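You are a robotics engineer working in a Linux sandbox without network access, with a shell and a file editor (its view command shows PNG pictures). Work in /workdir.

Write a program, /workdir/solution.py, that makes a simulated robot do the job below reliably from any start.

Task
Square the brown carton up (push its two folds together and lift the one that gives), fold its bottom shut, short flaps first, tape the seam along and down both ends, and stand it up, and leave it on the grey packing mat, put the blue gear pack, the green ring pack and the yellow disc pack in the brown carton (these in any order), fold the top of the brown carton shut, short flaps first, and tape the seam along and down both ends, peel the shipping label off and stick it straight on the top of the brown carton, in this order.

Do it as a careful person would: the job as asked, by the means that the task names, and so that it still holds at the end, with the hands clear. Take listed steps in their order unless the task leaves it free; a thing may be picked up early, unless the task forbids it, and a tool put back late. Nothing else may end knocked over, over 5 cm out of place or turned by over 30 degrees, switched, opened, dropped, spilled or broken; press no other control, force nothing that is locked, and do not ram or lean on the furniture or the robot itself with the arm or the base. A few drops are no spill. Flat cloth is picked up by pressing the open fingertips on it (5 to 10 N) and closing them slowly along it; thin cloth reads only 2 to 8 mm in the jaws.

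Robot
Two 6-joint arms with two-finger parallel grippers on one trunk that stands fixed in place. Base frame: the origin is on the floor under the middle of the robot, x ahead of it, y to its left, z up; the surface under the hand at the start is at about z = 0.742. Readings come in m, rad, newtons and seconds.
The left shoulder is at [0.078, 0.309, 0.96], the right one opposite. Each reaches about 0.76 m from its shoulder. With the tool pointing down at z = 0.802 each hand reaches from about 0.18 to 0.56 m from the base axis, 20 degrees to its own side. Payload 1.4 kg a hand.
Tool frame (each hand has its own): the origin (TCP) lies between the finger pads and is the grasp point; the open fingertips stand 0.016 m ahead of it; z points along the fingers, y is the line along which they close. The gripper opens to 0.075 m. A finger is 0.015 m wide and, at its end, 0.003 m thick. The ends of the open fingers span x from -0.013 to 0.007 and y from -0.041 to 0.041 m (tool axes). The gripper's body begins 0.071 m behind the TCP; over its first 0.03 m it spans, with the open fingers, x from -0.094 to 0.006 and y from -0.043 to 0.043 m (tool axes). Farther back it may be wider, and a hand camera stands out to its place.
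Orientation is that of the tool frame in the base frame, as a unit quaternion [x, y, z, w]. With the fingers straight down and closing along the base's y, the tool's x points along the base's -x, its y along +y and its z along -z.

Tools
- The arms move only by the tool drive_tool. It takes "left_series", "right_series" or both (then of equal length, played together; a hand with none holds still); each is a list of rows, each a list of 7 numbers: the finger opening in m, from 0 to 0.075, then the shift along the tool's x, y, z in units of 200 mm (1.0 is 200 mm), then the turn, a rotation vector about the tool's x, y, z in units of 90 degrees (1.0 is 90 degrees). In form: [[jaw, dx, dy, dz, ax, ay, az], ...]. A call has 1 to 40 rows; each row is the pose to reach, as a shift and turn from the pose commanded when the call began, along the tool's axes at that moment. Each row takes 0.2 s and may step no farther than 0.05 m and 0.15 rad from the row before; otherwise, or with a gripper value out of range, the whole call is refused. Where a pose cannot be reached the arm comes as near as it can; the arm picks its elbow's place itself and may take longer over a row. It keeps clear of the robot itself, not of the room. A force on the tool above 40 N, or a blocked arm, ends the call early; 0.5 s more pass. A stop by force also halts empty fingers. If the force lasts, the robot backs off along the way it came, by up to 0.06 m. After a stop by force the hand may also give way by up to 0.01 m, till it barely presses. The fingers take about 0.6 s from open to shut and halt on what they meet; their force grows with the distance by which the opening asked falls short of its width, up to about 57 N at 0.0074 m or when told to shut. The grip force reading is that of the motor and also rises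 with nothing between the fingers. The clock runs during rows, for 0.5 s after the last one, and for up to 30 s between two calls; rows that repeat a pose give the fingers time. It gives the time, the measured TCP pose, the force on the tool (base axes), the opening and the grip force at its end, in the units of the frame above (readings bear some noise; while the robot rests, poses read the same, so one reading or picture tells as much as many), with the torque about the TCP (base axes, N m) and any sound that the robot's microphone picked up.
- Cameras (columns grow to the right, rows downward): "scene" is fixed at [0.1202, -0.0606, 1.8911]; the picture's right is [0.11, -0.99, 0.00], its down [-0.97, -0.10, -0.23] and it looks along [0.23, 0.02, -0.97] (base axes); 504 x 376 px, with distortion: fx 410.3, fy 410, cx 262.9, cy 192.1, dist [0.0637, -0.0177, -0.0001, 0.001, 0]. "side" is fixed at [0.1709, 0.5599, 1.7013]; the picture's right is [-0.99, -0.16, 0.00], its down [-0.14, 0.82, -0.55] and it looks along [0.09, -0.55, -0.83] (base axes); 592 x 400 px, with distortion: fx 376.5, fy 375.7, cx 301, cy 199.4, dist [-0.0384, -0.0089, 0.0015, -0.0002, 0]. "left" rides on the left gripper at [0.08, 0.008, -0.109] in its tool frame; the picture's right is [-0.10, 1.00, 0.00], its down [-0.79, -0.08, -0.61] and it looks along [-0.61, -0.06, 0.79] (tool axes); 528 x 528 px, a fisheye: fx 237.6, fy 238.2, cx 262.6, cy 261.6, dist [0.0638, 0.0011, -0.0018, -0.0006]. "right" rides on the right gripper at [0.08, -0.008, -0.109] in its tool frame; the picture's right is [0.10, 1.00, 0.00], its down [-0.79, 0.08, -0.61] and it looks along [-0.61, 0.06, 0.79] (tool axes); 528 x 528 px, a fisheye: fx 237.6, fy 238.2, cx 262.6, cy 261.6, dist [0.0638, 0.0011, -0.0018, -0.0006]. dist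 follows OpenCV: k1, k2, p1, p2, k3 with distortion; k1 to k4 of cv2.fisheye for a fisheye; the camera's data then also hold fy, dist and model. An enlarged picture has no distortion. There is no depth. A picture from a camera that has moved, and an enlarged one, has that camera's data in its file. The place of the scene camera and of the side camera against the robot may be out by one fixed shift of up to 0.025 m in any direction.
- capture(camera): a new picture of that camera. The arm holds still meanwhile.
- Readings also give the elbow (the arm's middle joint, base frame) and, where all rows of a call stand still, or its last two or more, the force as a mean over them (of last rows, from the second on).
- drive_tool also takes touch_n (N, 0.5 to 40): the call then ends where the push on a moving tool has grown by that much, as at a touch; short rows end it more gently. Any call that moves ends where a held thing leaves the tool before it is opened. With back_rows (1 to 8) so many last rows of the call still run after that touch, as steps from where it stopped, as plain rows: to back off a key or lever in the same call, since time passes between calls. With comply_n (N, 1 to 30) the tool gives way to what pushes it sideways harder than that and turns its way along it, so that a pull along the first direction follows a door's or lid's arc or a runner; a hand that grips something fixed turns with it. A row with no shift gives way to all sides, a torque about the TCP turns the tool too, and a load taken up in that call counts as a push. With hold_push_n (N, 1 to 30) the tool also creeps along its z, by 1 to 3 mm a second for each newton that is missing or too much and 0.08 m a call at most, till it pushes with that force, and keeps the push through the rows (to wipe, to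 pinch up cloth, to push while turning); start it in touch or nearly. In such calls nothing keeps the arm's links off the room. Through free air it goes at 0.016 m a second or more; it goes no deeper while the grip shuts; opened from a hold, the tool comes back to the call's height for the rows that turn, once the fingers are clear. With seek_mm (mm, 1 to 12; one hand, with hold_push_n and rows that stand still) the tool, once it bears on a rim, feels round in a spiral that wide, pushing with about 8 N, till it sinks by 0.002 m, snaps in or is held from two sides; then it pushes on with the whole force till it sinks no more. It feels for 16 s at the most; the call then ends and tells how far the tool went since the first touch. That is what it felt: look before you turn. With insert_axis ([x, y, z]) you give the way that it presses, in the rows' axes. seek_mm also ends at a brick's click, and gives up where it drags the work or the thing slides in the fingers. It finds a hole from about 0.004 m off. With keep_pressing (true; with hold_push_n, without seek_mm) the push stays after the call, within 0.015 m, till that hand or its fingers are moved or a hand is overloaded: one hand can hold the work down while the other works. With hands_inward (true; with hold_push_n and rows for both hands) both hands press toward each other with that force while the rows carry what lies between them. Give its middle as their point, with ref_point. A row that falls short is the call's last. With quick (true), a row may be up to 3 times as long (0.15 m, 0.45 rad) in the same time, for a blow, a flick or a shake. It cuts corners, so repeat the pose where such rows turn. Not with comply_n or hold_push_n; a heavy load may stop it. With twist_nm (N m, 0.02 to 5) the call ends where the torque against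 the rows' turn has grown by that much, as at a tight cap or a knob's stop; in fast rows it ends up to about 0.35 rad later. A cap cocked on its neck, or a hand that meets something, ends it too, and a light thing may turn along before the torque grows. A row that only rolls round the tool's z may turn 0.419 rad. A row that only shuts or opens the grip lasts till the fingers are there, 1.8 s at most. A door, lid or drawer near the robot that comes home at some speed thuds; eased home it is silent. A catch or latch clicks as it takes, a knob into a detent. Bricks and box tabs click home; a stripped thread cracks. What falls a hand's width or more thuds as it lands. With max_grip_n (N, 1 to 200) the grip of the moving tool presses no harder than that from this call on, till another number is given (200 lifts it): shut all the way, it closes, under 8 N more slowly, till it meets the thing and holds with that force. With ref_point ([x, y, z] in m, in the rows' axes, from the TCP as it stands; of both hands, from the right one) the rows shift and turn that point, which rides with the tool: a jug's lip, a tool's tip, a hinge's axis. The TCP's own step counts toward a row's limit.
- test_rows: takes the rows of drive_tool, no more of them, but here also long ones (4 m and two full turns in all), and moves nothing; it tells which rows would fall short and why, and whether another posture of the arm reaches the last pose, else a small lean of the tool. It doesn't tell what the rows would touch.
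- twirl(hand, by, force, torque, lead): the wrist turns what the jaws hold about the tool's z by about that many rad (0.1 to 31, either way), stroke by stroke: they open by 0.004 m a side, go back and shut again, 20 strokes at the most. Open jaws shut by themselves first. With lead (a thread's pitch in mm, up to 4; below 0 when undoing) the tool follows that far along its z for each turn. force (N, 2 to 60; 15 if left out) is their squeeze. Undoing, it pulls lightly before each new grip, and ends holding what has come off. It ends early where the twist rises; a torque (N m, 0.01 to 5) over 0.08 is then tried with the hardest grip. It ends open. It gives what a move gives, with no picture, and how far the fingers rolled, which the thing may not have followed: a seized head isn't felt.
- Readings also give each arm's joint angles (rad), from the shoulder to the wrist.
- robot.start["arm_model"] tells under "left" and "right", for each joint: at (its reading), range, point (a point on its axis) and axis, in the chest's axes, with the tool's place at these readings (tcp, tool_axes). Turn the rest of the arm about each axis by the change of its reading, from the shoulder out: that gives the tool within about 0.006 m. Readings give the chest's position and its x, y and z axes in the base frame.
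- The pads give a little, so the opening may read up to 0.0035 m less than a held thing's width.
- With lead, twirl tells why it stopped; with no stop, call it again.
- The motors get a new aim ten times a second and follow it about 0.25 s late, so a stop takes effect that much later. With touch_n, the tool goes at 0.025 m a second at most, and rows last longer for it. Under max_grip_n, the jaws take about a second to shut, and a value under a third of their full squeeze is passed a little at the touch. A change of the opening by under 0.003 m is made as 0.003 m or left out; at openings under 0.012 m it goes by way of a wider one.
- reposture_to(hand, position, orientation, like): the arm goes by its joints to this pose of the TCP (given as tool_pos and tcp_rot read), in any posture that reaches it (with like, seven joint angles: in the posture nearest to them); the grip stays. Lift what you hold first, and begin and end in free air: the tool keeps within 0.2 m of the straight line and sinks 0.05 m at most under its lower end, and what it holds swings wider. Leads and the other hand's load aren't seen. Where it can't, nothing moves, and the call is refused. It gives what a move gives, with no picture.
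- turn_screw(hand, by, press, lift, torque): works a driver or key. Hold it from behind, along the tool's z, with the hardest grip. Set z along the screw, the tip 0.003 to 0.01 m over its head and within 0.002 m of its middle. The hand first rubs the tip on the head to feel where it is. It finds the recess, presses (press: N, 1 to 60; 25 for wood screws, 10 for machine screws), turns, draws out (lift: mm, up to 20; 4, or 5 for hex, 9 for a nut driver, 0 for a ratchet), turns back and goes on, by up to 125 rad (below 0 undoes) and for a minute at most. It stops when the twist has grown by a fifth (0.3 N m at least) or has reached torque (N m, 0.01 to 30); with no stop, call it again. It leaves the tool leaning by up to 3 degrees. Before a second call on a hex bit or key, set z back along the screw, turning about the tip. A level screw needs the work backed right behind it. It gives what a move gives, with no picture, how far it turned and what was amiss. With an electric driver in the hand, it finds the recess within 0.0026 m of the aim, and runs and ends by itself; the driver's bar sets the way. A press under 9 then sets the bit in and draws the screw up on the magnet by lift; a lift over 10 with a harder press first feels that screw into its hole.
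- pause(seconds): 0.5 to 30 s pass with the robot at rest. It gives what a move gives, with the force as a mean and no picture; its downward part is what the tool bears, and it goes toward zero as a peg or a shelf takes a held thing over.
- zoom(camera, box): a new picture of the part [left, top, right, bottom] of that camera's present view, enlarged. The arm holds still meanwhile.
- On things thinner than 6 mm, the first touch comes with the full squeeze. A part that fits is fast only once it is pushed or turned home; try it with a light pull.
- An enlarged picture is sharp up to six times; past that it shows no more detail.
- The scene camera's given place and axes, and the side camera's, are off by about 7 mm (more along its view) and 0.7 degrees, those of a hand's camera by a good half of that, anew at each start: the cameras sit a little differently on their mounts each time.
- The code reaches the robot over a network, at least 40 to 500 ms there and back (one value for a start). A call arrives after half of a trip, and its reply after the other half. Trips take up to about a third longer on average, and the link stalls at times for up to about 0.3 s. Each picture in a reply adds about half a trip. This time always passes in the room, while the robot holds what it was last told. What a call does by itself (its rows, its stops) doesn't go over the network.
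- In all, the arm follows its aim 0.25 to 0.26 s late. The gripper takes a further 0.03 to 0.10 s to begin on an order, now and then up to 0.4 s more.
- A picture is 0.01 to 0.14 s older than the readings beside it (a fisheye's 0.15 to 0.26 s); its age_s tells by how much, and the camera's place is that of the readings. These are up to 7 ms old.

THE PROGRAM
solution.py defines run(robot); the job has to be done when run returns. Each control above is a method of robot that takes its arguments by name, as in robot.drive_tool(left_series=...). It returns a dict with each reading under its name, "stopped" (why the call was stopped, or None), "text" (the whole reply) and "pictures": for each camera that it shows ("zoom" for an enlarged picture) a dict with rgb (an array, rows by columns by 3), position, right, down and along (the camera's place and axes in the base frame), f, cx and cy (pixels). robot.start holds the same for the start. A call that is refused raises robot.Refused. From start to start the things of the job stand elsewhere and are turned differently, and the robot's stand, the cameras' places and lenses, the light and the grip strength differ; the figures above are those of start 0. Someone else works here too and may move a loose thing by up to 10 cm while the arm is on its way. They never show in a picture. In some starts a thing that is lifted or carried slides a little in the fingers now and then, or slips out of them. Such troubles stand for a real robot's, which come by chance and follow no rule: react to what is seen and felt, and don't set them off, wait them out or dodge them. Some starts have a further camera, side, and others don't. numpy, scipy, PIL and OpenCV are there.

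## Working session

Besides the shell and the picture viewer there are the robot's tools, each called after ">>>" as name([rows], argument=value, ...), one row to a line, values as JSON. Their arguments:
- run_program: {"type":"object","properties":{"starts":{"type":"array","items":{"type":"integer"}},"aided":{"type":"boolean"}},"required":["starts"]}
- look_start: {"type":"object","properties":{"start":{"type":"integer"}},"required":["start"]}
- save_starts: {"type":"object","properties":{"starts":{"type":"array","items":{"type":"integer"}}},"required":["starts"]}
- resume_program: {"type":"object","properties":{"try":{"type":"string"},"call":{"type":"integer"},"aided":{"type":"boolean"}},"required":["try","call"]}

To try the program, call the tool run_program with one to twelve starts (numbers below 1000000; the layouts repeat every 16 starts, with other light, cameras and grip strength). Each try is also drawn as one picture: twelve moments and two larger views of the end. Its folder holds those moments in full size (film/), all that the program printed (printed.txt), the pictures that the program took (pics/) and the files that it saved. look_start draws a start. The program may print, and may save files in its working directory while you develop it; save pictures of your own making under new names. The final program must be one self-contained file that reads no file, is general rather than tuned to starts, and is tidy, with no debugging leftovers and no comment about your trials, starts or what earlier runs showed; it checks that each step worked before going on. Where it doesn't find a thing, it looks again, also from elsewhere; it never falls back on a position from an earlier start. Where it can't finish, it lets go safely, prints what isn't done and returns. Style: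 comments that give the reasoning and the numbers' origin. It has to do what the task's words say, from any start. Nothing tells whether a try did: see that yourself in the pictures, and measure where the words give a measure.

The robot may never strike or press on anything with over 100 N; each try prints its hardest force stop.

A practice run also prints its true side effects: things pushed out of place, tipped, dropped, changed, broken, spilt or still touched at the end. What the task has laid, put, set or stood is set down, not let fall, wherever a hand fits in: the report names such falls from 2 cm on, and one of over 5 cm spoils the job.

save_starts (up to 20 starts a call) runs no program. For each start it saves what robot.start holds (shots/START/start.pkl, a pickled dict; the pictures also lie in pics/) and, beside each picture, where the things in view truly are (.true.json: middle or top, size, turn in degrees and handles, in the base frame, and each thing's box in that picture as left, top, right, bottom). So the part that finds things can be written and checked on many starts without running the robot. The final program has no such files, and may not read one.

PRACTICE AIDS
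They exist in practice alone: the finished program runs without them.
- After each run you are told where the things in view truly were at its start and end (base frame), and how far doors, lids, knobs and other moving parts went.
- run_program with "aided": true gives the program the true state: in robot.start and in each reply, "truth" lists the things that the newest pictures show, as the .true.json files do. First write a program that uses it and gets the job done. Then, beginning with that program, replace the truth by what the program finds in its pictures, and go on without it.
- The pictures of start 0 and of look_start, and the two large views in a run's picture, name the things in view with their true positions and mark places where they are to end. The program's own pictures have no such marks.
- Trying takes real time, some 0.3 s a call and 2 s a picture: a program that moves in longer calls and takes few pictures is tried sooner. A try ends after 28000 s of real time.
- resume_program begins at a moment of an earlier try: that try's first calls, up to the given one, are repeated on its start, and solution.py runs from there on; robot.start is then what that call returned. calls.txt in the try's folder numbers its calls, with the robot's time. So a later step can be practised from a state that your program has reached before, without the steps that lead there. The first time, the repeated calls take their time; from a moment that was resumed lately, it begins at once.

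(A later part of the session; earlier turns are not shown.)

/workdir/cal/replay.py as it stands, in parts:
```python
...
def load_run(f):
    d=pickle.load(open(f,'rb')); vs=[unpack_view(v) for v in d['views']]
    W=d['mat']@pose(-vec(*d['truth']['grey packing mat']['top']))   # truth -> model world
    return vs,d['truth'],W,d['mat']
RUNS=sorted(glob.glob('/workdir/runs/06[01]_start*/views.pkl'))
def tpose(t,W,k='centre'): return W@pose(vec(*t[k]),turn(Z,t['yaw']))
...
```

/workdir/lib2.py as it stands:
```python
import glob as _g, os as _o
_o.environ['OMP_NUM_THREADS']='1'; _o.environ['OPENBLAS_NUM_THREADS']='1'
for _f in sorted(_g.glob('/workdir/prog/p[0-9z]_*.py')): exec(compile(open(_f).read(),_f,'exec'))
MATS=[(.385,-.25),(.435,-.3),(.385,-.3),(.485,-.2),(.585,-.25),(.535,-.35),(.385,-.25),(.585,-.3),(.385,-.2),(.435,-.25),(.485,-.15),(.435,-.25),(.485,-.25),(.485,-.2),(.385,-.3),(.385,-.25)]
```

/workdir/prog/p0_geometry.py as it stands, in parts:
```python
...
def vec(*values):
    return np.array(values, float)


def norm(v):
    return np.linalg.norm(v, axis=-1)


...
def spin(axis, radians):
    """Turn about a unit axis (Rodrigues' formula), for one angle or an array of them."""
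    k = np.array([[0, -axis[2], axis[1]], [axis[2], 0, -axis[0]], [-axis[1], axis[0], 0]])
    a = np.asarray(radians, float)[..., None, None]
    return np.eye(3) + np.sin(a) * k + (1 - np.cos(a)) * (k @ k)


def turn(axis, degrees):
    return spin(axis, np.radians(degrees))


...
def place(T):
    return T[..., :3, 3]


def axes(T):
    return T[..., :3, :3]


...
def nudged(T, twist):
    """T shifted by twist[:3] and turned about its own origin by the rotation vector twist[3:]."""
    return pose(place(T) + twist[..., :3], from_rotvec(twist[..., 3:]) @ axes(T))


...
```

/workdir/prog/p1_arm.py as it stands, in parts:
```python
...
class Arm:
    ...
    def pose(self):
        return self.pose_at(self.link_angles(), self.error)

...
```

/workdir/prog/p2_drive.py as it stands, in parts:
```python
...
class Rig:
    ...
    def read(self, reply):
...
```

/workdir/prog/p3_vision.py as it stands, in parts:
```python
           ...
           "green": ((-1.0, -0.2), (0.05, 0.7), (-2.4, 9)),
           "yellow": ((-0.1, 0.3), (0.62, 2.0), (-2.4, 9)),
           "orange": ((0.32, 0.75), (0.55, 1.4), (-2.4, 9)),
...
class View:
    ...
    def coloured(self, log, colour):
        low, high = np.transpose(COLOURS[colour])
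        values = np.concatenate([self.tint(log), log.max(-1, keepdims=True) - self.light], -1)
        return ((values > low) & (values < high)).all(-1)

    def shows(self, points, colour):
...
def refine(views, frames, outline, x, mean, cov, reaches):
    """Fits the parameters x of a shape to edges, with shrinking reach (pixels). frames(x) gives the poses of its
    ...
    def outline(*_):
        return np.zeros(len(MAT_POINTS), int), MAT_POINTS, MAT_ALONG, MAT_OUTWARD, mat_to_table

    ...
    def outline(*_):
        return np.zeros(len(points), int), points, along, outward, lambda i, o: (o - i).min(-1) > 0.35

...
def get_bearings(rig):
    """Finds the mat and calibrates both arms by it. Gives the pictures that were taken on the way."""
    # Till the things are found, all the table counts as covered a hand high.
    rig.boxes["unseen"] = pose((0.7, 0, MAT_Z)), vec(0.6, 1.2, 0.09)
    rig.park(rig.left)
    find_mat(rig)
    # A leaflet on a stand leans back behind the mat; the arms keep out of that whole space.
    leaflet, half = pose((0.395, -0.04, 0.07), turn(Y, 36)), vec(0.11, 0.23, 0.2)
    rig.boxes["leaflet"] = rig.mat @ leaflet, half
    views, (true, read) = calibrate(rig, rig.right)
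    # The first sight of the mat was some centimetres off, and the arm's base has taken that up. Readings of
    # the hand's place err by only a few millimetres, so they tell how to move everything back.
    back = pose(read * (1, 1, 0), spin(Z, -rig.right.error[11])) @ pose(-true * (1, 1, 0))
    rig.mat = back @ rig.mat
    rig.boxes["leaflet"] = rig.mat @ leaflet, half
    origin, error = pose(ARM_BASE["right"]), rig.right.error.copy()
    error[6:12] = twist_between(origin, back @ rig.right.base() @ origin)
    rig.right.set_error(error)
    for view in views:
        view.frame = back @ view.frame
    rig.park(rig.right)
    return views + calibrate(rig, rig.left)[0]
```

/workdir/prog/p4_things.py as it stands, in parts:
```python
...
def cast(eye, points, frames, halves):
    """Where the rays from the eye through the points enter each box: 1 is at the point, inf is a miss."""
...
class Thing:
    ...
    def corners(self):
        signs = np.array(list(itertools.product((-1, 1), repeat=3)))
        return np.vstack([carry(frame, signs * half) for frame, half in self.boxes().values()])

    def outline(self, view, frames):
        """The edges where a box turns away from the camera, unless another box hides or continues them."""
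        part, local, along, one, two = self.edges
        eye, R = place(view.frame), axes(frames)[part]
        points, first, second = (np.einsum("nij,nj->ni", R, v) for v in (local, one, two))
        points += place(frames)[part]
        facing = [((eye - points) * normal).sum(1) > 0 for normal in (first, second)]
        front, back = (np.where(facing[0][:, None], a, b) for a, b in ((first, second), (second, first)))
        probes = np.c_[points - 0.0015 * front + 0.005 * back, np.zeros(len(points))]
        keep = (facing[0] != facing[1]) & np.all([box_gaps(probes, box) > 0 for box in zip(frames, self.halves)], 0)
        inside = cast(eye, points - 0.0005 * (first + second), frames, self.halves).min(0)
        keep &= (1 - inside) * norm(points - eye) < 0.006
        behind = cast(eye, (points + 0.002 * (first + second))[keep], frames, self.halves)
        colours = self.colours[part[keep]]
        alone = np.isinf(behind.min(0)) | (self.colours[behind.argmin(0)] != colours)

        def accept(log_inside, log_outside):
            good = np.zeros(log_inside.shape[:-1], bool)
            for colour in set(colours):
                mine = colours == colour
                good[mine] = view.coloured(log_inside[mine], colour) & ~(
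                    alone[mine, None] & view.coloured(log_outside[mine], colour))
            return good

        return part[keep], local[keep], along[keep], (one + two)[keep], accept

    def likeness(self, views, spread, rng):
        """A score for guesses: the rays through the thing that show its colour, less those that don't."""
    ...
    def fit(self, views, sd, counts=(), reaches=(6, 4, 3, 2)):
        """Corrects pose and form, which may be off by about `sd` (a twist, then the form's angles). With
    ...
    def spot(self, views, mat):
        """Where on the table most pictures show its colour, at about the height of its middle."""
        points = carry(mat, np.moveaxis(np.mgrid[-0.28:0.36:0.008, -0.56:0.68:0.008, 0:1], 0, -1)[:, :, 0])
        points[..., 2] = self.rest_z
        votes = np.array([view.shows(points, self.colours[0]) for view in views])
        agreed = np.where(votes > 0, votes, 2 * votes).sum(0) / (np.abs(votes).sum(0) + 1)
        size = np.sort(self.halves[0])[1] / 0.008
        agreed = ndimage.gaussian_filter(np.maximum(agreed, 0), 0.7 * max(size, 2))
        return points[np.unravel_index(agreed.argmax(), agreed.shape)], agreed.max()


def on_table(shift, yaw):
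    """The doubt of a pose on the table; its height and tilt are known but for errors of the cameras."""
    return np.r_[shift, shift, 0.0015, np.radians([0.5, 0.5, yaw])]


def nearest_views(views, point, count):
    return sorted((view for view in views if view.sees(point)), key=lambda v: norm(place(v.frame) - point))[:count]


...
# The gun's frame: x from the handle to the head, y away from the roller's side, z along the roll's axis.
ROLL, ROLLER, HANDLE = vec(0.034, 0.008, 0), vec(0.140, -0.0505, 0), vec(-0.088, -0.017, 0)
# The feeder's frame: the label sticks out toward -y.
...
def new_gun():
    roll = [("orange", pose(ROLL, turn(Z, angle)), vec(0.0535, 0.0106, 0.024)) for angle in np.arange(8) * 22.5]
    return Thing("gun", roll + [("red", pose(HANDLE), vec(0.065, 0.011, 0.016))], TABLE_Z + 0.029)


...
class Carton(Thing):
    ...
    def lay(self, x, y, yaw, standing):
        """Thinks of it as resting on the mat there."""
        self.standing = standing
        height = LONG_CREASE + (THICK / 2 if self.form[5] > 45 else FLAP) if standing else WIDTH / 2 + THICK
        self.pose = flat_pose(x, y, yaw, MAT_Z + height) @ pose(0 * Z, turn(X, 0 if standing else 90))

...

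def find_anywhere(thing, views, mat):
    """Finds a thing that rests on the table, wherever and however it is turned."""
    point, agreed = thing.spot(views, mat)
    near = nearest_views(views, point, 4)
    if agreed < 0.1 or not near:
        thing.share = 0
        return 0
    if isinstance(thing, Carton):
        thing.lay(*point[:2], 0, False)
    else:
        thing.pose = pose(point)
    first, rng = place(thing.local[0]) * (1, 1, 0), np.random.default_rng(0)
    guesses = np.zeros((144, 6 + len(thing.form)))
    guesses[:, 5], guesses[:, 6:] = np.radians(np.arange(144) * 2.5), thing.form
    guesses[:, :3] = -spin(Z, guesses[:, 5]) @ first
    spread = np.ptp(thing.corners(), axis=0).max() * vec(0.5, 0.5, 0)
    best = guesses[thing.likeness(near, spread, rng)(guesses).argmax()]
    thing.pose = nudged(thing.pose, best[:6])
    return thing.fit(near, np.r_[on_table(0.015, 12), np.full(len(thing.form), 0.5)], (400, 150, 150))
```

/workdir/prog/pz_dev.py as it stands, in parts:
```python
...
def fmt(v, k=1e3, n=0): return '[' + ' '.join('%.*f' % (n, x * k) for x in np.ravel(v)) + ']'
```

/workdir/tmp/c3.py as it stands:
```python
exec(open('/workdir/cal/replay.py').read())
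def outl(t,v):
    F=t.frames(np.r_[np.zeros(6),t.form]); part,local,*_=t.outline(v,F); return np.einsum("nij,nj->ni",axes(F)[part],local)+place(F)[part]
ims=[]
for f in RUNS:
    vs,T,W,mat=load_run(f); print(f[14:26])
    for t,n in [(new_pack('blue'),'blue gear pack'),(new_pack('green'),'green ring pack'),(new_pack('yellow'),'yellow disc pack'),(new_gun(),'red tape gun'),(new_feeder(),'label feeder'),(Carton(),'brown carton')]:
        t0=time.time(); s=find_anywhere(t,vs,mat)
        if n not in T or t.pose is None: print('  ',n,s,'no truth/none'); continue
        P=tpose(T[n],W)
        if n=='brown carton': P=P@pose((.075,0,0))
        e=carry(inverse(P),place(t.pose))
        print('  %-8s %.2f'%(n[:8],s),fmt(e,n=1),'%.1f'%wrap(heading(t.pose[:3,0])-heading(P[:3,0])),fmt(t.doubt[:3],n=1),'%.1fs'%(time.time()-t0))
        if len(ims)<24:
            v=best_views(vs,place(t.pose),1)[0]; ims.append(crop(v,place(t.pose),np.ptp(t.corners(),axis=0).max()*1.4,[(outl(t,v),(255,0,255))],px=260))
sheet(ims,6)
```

View /workdir/tmp/a.png

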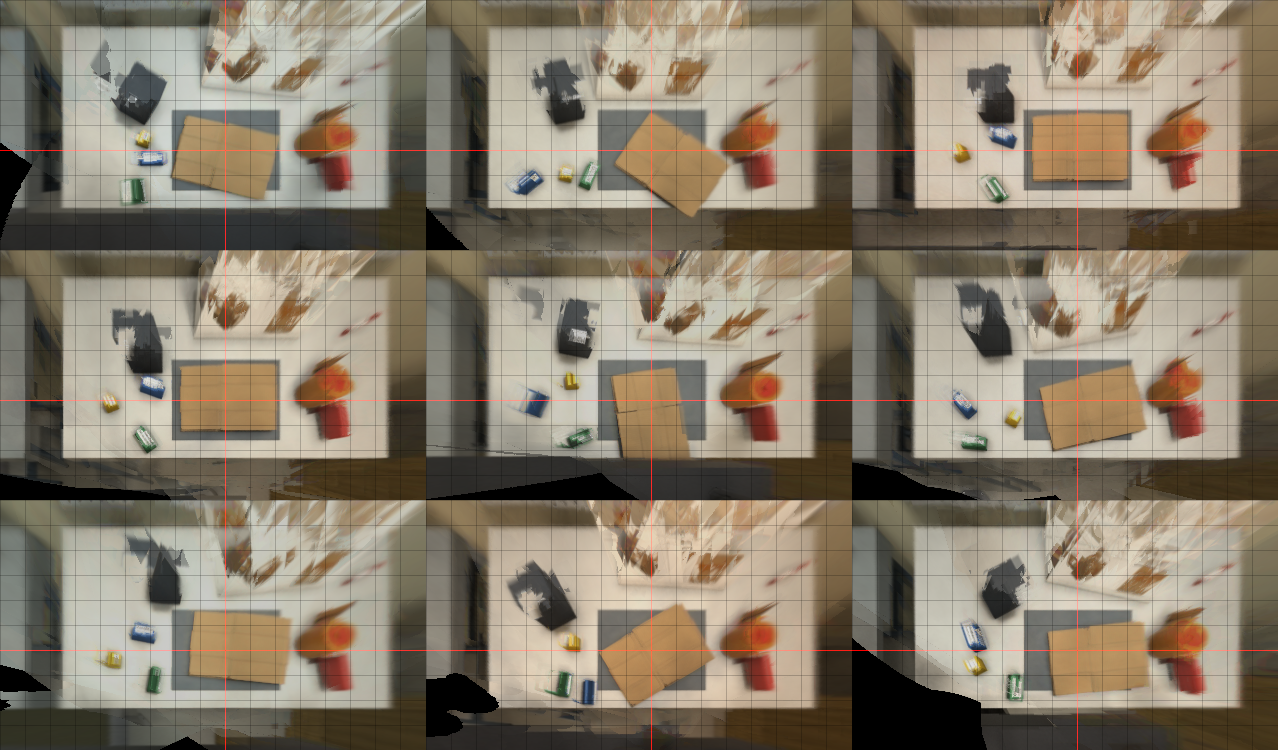

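```bash
cd /workdir && python3 - <<'E'
s=open('prog/p4_things.py').read()
a=s.index('        """The edges where a box turns away'); b=s.index('        def accept(log_inside')
s=s[:a]+'''        """The visible edges beyond which the camera sees the room, another colour or something well behind."""
        part, local, along, one, two = self.edges
        eye, R = place(view.frame), axes(frames)[part]
        points, first, second = (np.einsum("nij,nj->ni", R, v) for v in (local, one, two))
        points += place(frames)[part]
        rim = ((eye - points) * first).sum(1) * ((eye - points) * second).sum(1) < 0
        inside, outside = (cast(eye, points + way * (first + second), frames, self.halves) for way in (-5e-4, 5e-4))
        distance = norm(points - eye)
        alone = np.isinf(outside.min(0)) | (self.colours[outside.argmin(0)] != self.colours[part])
        keep = rim & ((1 - inside.min(0)) * distance < 0.004) & (alone | ((outside.min(0) - 1) * distance > 0.015))
        colours, alone = self.colours[part[keep]], alone[keep]

'''+s[b:]
s=s.replace("np.mgrid[-0.28:0.36:0.008, -0.56:0.68:0.008, 0:1]","np.mgrid[-0.2:0.3:0.008, -0.56:0.6:0.008, 0:1]")
open('prog/p4_things.py','w').write(s)
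s=open('prog/p3_vision.py').read()
s=s.replace('''           "yellow": ((-0.1, 0.3), (0.62, 2.0), (-2.4, 9)),''','''           "yellow": ((-0.12, 0.3), (0.62, 2.0), (-2.4, 9)),''')
s=s.replace('''        return ((values > low) & (values < high)).all(-1)
''','''        # An overexposed channel is in truth brighter than it reads, so a ratio may be larger, too.
        glare = np.concatenate([log[..., :2] > math.log(246), log[..., :1] > 9], -1) * np.maximum(low, 0) * 0.6
        return ((values > low - glare) & (values < high)).all(-1)
''')
s=s.replace("leaflet, half = pose((0.395, -0.04, 0.07), turn(Y, 36)), vec(0.11, 0.23, 0.2)","leaflet, half = pose((0.39, -0.09, 0.07), turn(Y, 36)), vec(0.11, 0.3, 0.2)")
open('prog/p3_vision.py','w').write(s)
E
cat >> cal/replay.py <<'E'
def outl(t,v):
    F=t.frames(np.r_[np.zeros(6),t.form]); part,local,*_=t.outline(v,F); return np.einsum("nij,nj->ni",axes(F)[part],local)+place(F)[part]
E
cat > tmp/c5.py <<'E'
exec(open('/workdir/cal/replay.py').read())
res=[]
for f in RUNS:
    vs,T,W,mat=load_run(f); t=new_gun(); t.pose=tpose(T['red tape gun'],W); near=nearest_views(vs,place(t.pose),7)
    def frames(x):
        S=np.array([np.diag([1+x[3]/.0535,1+x[3]/.0535,1+x[4]/.024,1])]*8+[np.diag(np.r_[1+x[8:11]/t.halves[8],1])]); L=t.local.copy(); L[:8,:3,3]+=x[:3]; L[8,:3,3]+=x[5:8]
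        return t.pose@L@S
    x,cov,s=refine(near,frames,lambda v,F:t.outline(v,t.pose@t.local),np.zeros(11),np.zeros(11),np.eye(11)*.004**2,(5,4,3,2)); print('%.2f'%s,fmt(x,n=1)); res.append(x)
print(fmt(np.median(res,0),n=1))
E
python3 tmp/c5.py; python3 tmp/c3.py | grep -v 'blue\|green'
```

```text
0.59 [2.8 0.5 1.4 -0.0 -0.9 1.2 -1.2 0.1 -0.6 -2.1 -0.8]
0.65 [3.4 0.6 0.7 -0.2 -0.1 1.1 -1.7 -0.3 -1.0 -1.9 -0.7]
0.64 [4.0 -0.0 0.8 -0.8 -0.1 1.1 -1.9 -0.5 -0.9 -1.7 -1.2]
0.71 [2.7 2.2 2.1 -1.2 -0.2 1.6 -1.3 -0.2 -1.1 -1.8 -0.7]
0.65 [2.7 1.1 1.6 -0.6 -0.0 0.6 -1.2 -0.1 -0.5 -2.1 -0.6]
0.69 [3.6 1.2 1.2 -1.0 -0.2 2.3 -1.6 -1.3 -1.5 -1.6 -0.8]
0.59 [2.5 -0.2 1.8 -1.5 -0.4 0.3 0.0 1.7 -1.2 -1.8 -1.1]
0.63 [3.1 1.2 1.3 -0.5 -0.4 0.8 -0.5 0.3 -1.0 -1.3 -1.3]
0.66 [2.7 0.9 1.0 -0.9 -0.4 1.0 -0.7 -0.8 -0.4 -1.3 -0.8]
[2.8 0.9 1.3 -0.8 -0.2 1.1 -1.2 -0.2 -1.0 -1.8 -0.8]
060_start0/v
  yellow d 0.60 [-0.4 0.4 1.5] 0.0 [0.2 0.2 0.3] 0.4s
  red tape 0.49 [2.4 1.2 0.9] -0.3 [0.3 0.4 0.6] 0.6s
  label fe 0.25 [-0.4 12.8 0.1] 180.0 [0.4 0.3 0.4] 0.6s
  brown ca 0.77 [-0.4 0.4 77.1] -179.0 [0.3 0.4 0.5] 0.6s
060_start4/v
  yellow d 0.09 [-0.2 16.4 -0.4] 0.6 [2.3 0.8 1.3] 0.4s
  red tape 0.48 [3.4 0.7 0.2] -0.0 [0.6 0.5 0.6] 0.6s
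  label fe 0.07 [10.9 62.7 0.4] 100.1 [2.8 0.5 1.2] 0.5s
  brown ca 0.89 [-0.9 1.7 77.9] 0.2 [0.2 0.3 0.5] 0.5s
060_start5/v
  yellow d 0.69 [-0.3 0.7 1.9] 0.3 [0.4 0.2 0.5] 0.4s
  red tape 0.53 [2.9 0.7 -0.4] 0.4 [0.6 0.6 0.7] 0.6s
  label fe 0.15 [17.5 17.6 -0.0] 116.0 [1.5 0.7 0.8] 0.5s
  brown ca 0.75 [-0.5 -2.7 78.4] 180.0 [0.3 0.4 0.5] 0.5s
061_start21/
  yellow d 0.70 [-0.4 -0.4 2.0] -0.5 [0.3 0.2 0.6] 0.4s
  red tape 0.55 [3.9 0.3 -0.0] -0.3 [0.6 0.8 0.5] 0.6s
  label fe 0.29 [-0.3 20.4 -0.0] -179.7 [1.0 0.4 0.6] 0.5s
  brown ca 0.85 [-2.2 0.3 77.3] -179.1 [0.4 0.4 0.5] 0.5s
061_start22/
  yellow d 0.77 [-0.0 -0.4 1.0] 0.1 [0.3 0.3 0.6] 0.4s
  red tape 0.51 [3.0 1.3 1.0] -0.3 [0.5 0.4 0.6] 0.6s
  label fe 0.13 [20.5 29.9 -0.2] 130.0 [1.0 0.5 0.8] 0.5s
  brown ca 0.51 [-33.5 0.5 78.7] -0.4 [0.9 0.3 0.7] 0.5s
061_start23/
  yellow d 0.78 [0.5 0.2 1.4] -91.1 [0.2 0.3 0.4] 0.4s
  red tape 0.52 [3.1 1.2 -0.1] 0.1 [0.8 0.7 0.6] 0.6s
  label fe 0.66 [-0.6 -0.1 0.2] 0.8 [0.7 0.2 0.3] 0.5s
  brown ca 0.80 [-1.1 -0.5 77.4] -179.1 [0.3 0.5 0.4] 0.6s
061_start28/
  yellow d 0.71 [-0.7 -0.7 0.8] -90.2 [0.2 0.2 0.4] 0.4s
  red tape 0.43 [2.4 1.6 0.9] -0.3 [0.5 0.5 0.5] 0.6s
  label fe 0.10 [-30.1 5.6 -0.7] -99.9 [2.8 0.8 1.3] 0.5s
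  brown ca 0.82 [0.0 0.3 77.6] 0.3 [0.2 0.4 0.4] 0.5s
061_start29/
  yellow d 0.58 [0.1 -0.5 1.4] -179.6 [0.3 0.2 0.4] 0.4s
  red tape 0.53 [3.2 1.3 0.2] 0.2 [0.4 0.3 0.4] 0.6s
  label fe 0.05 [-17.0 30.6 -0.2] -121.4 [1.2 0.7 0.8] 0.5s
  brown ca 0.79 [-2.0 0.3 77.4] -179.6 [0.3 0.3 0.4] 0.5s
061_start30/
  yellow d 0.70 [0.3 0.3 1.0] 0.5 [0.3 0.3 0.4] 0.4s
  red tape 0.56 [3.6 -0.0 -1.0] -0.3 [0.5 0.6 0.5] 0.6s
  label fe 0.14 [14.6 21.5 0.4] 69.8 [1.0 0.3 0.6] 0.5s
  brown ca 0.73 [-1.1 0.3 76.4] -179.0 [0.4 0.3 0.6] 0.5s
```

```bash
cd /workdir && python3 - <<'E'
s=open('prog/p4_things.py').read()
s=s.replace("ROLL, ROLLER, HANDLE = vec(0.034, 0.008, 0), vec(0.140, -0.0505, 0), vec(-0.088, -0.017, 0)","ROLL, ROLLER, HANDLE = vec(0.0368, 0.009, 0.001), vec(0.1415, -0.0505, 0), vec(-0.087, -0.018, 0)")
s=s.replace("vec(0.0535, 0.0106, 0.024)","vec(0.0527, 0.0105, 0.024)").replace("vec(0.065, 0.011, 0.016))]","vec(0.064, 0.0095, 0.0155))]")
a=s.index('def find_anywhere')
s=s[:a]+'''def find_anywhere(thing, views, mat, good=0.55):
    """Finds a thing that rests on the table, wherever and however it is turned. Its colour tells about where
    it is; the likeliest turns are then fitted one by one, till the share `good` of its outline fits."""
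    point, agreed = thing.spot(views, mat)
    near = nearest_views(views, point, 4)
    thing.share = 0
    if agreed < 0.1 or not near:
        return 0
    if isinstance(thing, Carton):
        thing.lay(*point[:2], 0, thing.standing)
    else:
        thing.pose = pose(point)
    rng, size, start = np.random.default_rng(0), np.ptp(thing.corners(), axis=0).max(), (thing.pose, thing.form)
    guesses = np.tile(np.r_[np.zeros(6), thing.form], (8, 120, 1))
    guesses[..., 5] = (np.arange(8)[:, None] + rng.random((8, 120))) * math.pi / 4
    guesses[..., :3] = rng.normal(0, 0.008 + 0.1 * size, (8, 120, 3)) * (1, 1, 0) - spin(
        Z, guesses[..., 5]) @ (place(thing.local[0]) * (1, 1, 0))
    scores = thing.likeness(near, size * vec(0.3, 0.3, 0), rng)(np.vstack(guesses)).reshape(8, -1)
    fits = []
    for sector in np.argsort(-scores.max(1)):
        thing.pose, thing.form = nudged(start[0], guesses[sector, scores[sector].argmax(), :6]), start[1]
        thing.fit(near, np.r_[on_table(0.015, 12), np.full(len(thing.form), 0.5)], (300, 120, 120))
        fits.append((thing.share, thing.pose, thing.form))
        if thing.share > good:
            break
    thing.share, thing.pose, thing.form = max(fits, key=lambda fit: fit[0])
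    return thing.share


'''
open('prog/p4_things.py','w').write(s)
E
python3 tmp/c3.py | grep -v 'blue\|green'
```

```text
060_start0/v
  yellow d 0.60 [-0.4 0.5 1.5] 179.8 [0.2 0.2 0.3] 0.4s
  red tape 0.61 [0.2 -0.3 0.1] -0.3 [0.3 0.4 0.6] 1.0s
  label fe 0.58 [-0.3 -0.2 0.5] 0.6 [0.4 0.2 0.3] 0.5s
  brown ca 0.88 [0.1 -0.3 77.5] -0.3 [0.2 0.3 0.5] 0.7s
060_start4/v
  yellow d 0.54 [0.4 0.2 -0.0] 0.7 [0.3 0.3 0.7] 0.6s
  red tape 0.63 [-0.0 0.2 0.4] 0.1 [0.4 0.4 0.5] 0.6s
  label fe 0.55 [-1.0 -0.4 0.0] 0.5 [0.6 0.2 0.3] 0.7s
  brown ca 0.88 [-0.9 1.7 77.9] 0.2 [0.2 0.3 0.4] 0.6s
060_start5/v
  yellow d 0.69 [-0.2 0.7 1.9] -90.0 [0.4 0.2 0.5] 0.4s
  red tape 0.61 [0.6 -1.1 -1.0] 0.4 [0.4 0.5 0.6] 0.6s
  label fe 0.63 [-2.0 -2.6 1.2] 1.1 [0.8 0.4 0.4] 0.8s
  brown ca 0.87 [1.2 0.1 78.4] 0.1 [0.3 0.4 0.5] 0.6s
061_start21/
  yellow d 0.70 [-0.4 -0.4 2.0] 179.5 [0.3 0.2 0.6] 0.4s
  red tape 0.70 [0.5 -0.3 -0.1] 0.0 [0.5 0.7 0.5] 0.6s
  label fe 0.67 [-0.7 -2.1 1.2] 0.8 [0.7 0.4 0.4] 0.7s
  brown ca 0.76 [-1.6 -2.7 78.2] 179.7 [0.3 0.4 0.5] 0.6s
061_start22/
  yellow d 0.78 [-0.0 -0.4 1.1] -180.0 [0.3 0.3 0.5] 0.4s
  red tape 0.63 [-0.5 0.5 0.9] -0.1 [0.4 0.3 0.4] 0.6s
  label fe 0.65 [-0.4 -0.9 0.7] 0.1 [0.5 0.3 0.3] 0.6s
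  brown ca 0.64 [-0.2 1.4 76.6] 179.5 [1.0 0.3 0.9] 0.6s
061_start23/
  yellow d 0.78 [0.5 0.2 1.4] -1.1 [0.2 0.3 0.4] 0.4s
  red tape 0.68 [0.8 -0.1 -0.6] 0.2 [0.7 0.5 0.5] 0.6s
  label fe 0.66 [-0.4 0.3 -0.0] 0.8 [0.7 0.2 0.3] 0.5s
  brown ca 0.94 [0.3 -0.7 77.0] 0.1 [0.3 0.3 0.4] 0.6s
061_start28/
  yellow d 0.71 [-0.7 -0.7 0.8] -90.2 [0.2 0.2 0.4] 0.4s
  red tape 0.61 [-0.5 0.4 0.8] -0.3 [0.4 0.4 0.4] 0.6s
  label fe 0.55 [1.5 -0.8 0.7] -0.1 [0.6 0.2 0.4] 0.6s
  brown ca 0.69 [-1.3 1.4 77.9] -178.5 [0.3 0.4 0.5] 0.6s
061_start29/
  yellow d 0.56 [0.2 -0.5 1.5] -179.7 [0.3 0.2 0.4] 0.4s
  red tape 0.70 [-0.0 0.5 0.3] 0.2 [0.4 0.3 0.3] 0.6s
  label fe 0.53 [1.4 0.7 -0.6] -0.4 [0.5 0.2 0.3] 0.9s
  brown ca 0.79 [-2.1 0.3 77.4] -179.6 [0.3 0.3 0.4] 0.6s
061_start30/
  yellow d 0.69 [0.3 0.3 1.0] -179.5 [0.3 0.3 0.4] 0.4s
  red tape 0.68 [0.5 -0.8 -1.5] 0.0 [0.4 0.5 0.4] 0.6s
  label fe 0.58 [0.7 -0.9 -0.4] -0.2 [0.4 0.2 0.3] 0.9s
  brown ca 0.85 [-0.8 0.6 76.1] -0.6 [0.3 0.2 0.5] 0.6s
```

```bash
cd /workdir && for f in exp/e32* exp/e34* exp/e35* exp/e38*; do echo "#### $f"; cat $f; done; grep -n "def floor" -A14 src/arm0.py; tail -42 runs/052*/printed.txt | cut -c1-170 | grep -v '^ *$' | head -45; tail -3 runs/058*/calls.txt | cut -c1-200
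```

```text
#### exp/e32.py

def run(robot):
    b = Bot(robot); b.cap('scene')
    C, yaw = box_frame(b); A, B = C[:3, 0], C[:3, 1]; P=lambda a,bb,z: app(C,V(a,bb,z)); b.mem['C']=C
    b.go(left=put(P(-.07,0,.181),ori(yaw,48,0),V(.006,0,.016)),jl=.035,n=3,hold=2); see(b)
    get_gun(b,pose(V(.469,-.541,.769),rot(Z,10))); Tg=b.mem['Tg']
    glide(b,'right',gun_pose(P(.17,0,.135),-A,95)@Tg,hold=1); see(b); b.show('gun'); b.cap('side'); b.cap('left')
    b.zoom_at('side',P(.11,0,.15),.3)
#### exp/e34.py

def run(robot):
    b = Bot(robot); b.cap('scene'); b.cap('side')
    C, yaw = box_frame(b); A, B = C[:3, 0], C[:3, 1]; P=lambda a,bb,z: app(C,V(a,bb,z)); Tg=b.mem['Tg']; b.mem['C']=C
    def look(a=.1,z=.16): b.zoom_at('side',P(a,0,z),.25); b.angles()
    for i in range(3): roll(b,.14,.125,100,0,0)
    roll(b,.126,.125,100,0,3); b.mem['pull']=2
    for z in (.14,.155,.17,.18): q=roll(b,.124,z,100,0,3)
    look()
    roll(b,.120,.189,97,30,3); roll(b,.112,.193,92,60,3); roll(b,.10,.193,85,90,4); look()
    for a,ph in ((.085,78),(.07,70),(.05,65),(.03,60),(.01,60)): roll(b,a,.193,ph,90,6)
    look(.06); b.cap('left'); see(b)
#### exp/e35.py

def run(robot):
    b = Bot(robot); b.cap('scene'); b.cap('side')
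    C=b.mem['C']; yaw=-77; A, B = C[:3, 0], C[:3, 1]; P=lambda a,bb,z: app(C,V(a,bb,z)); Tg=b.mem['Tg']
    def look(a=-.1,z=.16,cam='left'): b.cap(cam); b.zoom_at(cam,P(a,0,z),.25); b.angles()
    roll(b,-.0,.193,60,90,6)
    b.go(fl=Z*0,n=2,quiet=True); b.go(left=shifted(b.des['left'],-A*.06+Z*.02),quiet=True); see(b)
    b.go(left=put(P(-.2,-.17,.2),ori(yaw+60,65,0)),quiet=True)
    for a,ph in ((-.02,60),(-.045,60),(-.07,60),(-.09,60),(-.105,60)): roll(b,a,.193,ph,90,6)
    look(); see(b)
    roll(b,-.12,.193,60,90,2); b.mem['D'][2]=0
    for a in (-.14,-.16,-.17): roll(b,a,.191,60,90,0)
    look(-.13); see(b)
    for ph in (80,100): roll(b,-.17,.191,ph,90,0,n=5); look(-.13)
    see(b)
#### exp/e38.py

def run(robot):
    b = Bot(robot); b.cap('scene')
    C=b.mem['C']; yaw=-77; A, B = C[:3, 0], C[:3, 1]; P=lambda a,bb,z: app(C,V(a,bb,z)); Tg=b.mem['Tg']
    b.go(left=[put(P(-.35,-.02,.22),ori(yaw+45,55,0)),put(P(-.30,-.07,.12),ori(yaw+20,60,0))],quiet=True,jl=.075); b.cap('left')
    def look(a=-.13,z=.16,cam='left'): b.zoom_at(cam,P(a,0,z),.2)
    b.mem['pull']=0; b.mem['D']=V(0,0,1.)
    for a,z,ph in ((-.16,.19,80),(-.155,.17,65),(-.148,.145,62),(-.14,.135,62),(-.14,.135,72),(-.14,.135,82),(-.14,.135,90),(-.14,.135,97)):
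        roll(b,a,z,ph,90,0,n=4)
        if z<.16: look()
    see(b)
    roll(b,-.16,.15,90,90,0); look(); roll(b,-.18,.2,80,90,0); look();roll(b,-.18,.28,80,90,0); look(); see(b); b.zoom_at('side',P(-.11,0,.16),.25)
139:def floor(b, h, p, R, at=TIP, down=0.025):
140-    b.at[h] = at
141-    b.go(**{h: put(p + Z * 0.015, R, at)}, quiet=True)
142-    zs = []
143-    for d in (0.005, -0.002, -0.009):
144-        b.go(**{h: put(p + Z * d, R, at)}, step=0.004, hold=1, quiet=True)
145-        zs.append(app(b.T[h], at)[2])
146-    print('   floor', h, np.array(zs), b.F[h], b.felt(h))
147-    return zs[-1]
resumed 256.4 0.013270487638035622 /workdir/runs/051_start19/state.pkl 255.5
   >> ['heard: rip']
  roll -0 193 p60 -> [  1.   2. 190.] rot [-0. -0.  0.] D [ 1.4  1.  -3. ] felt [-2. -1. -7.]
    ang lb=96 fb=90 bb=90 rb=91 lt=1 ft=0 rt=-0 bt=3 lw=87 bw=93 rw=87
    carton [0.389, -0.162, 0.868] -77.0 90 [0.818, 0.919]
   >> ['heard: rip']
  roll -20 193 p60 -> [-21.   2. 190.] rot [-0.  0.  0.] D [ 1.4  0.7 -3. ] felt [-2. -2. -6.]
   >> ['heard: rip']
  roll -45 193 p60 -> [-47.   1. 190.] rot [-0.  0.  1.] D [ 1.7  0.6 -3. ] felt [-1. -1. -7.]
   >> ['heard: rip']
  roll -70 193 p60 -> [-68.   0. 191.] rot [-0. -0.  0.] D [ 1.5  0.5 -3. ] felt [-1. -1. -7.]
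   >> ['heard: rip']
  roll -90 193 p60 -> [-90.   0. 191.] rot [-0. -0.  0.] D [ 1.5  0.5 -3. ] felt [-1. -0. -8.]
  roll -105 193 p60 -> [-112.    2.  190.] rot [0. 1. 1.] D [ 2.3  0.3 -3. ] felt [-0. -0. -8.]
    ang lb=96 fb=90 bb=90 rb=91 lt=1 ft=0 rt=-0 bt=3 lw=87 bw=93 rw=87
    ang lb=96 fb=90 bb=90 rb=91 lt=1 ft=0 rt=-0 bt=3 lw=87 bw=93 rw=87
    carton [0.386, -0.146, 0.88] -77.0 90 [0.817, 0.944]
  roll -120 193 p60 -> [-126.    2.  190.] rot [0. 2. 0.] D [ 2.9  0.  -3. ] felt [ 0. -2. -3.]
  roll -140 191 p60 -> [-133.   -8.  182.] rot [-2. -0. -1.] D [2.2 0.9 1. ] felt [ 0. -1.  3.]
  roll -160 191 p60 -> [-161.   -1.  191.] rot [-0.  1. -0.] D [2.3 1.  1. ] felt [0. 1. 2.]
  roll -170 191 p60 -> [-168.    1.  192.] rot [ 0.  1. -0.] D [2.1 0.8 0.9] felt [-0. -1.  2.]
    ang lb=96 fb=90 bb=90 rb=91 lt=1 ft=0 rt=-0 bt=2 lw=87 bw=93 rw=87
    ang lb=96 fb=90 bb=90 rb=91 lt=1 ft=0 rt=-0 bt=2 lw=87 bw=93 rw=87
    carton [0.388, -0.163, 0.868] -77.0 90 [0.818, 0.919]
  roll -170 191 p80 -> [-171.    7.  196.] rot [ 1.  1. -1.] D [2.2 0.1 0.4] felt [-0. -0.  1.]
    ang lb=96 fb=90 bb=90 rb=91 lt=1 ft=0 rt=-0 bt=2 lw=87 bw=93 rw=87
  roll -170 191 p100 -> [-165.   -0.  187.] rot [-1. -1. -0.] D [1.6 0.1 0.8] felt [-0. -0.  1.]
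    ang lb=96 fb=90 bb=90 rb=91 lt=1 ft=0 rt=-0 bt=2 lw=87 bw=93 rw=87
    ang lb=96 fb=90 bb=90 rb=91 lt=1 ft=0 rt=-0 bt=2 lw=87 bw=93 rw=87
    carton [0.388, -0.163, 0.868] -77.0 90 [0.818, 0.919]
355 530.7 s drive_tool
356 532.9 s drive_tool
357 533.1 s capture
```

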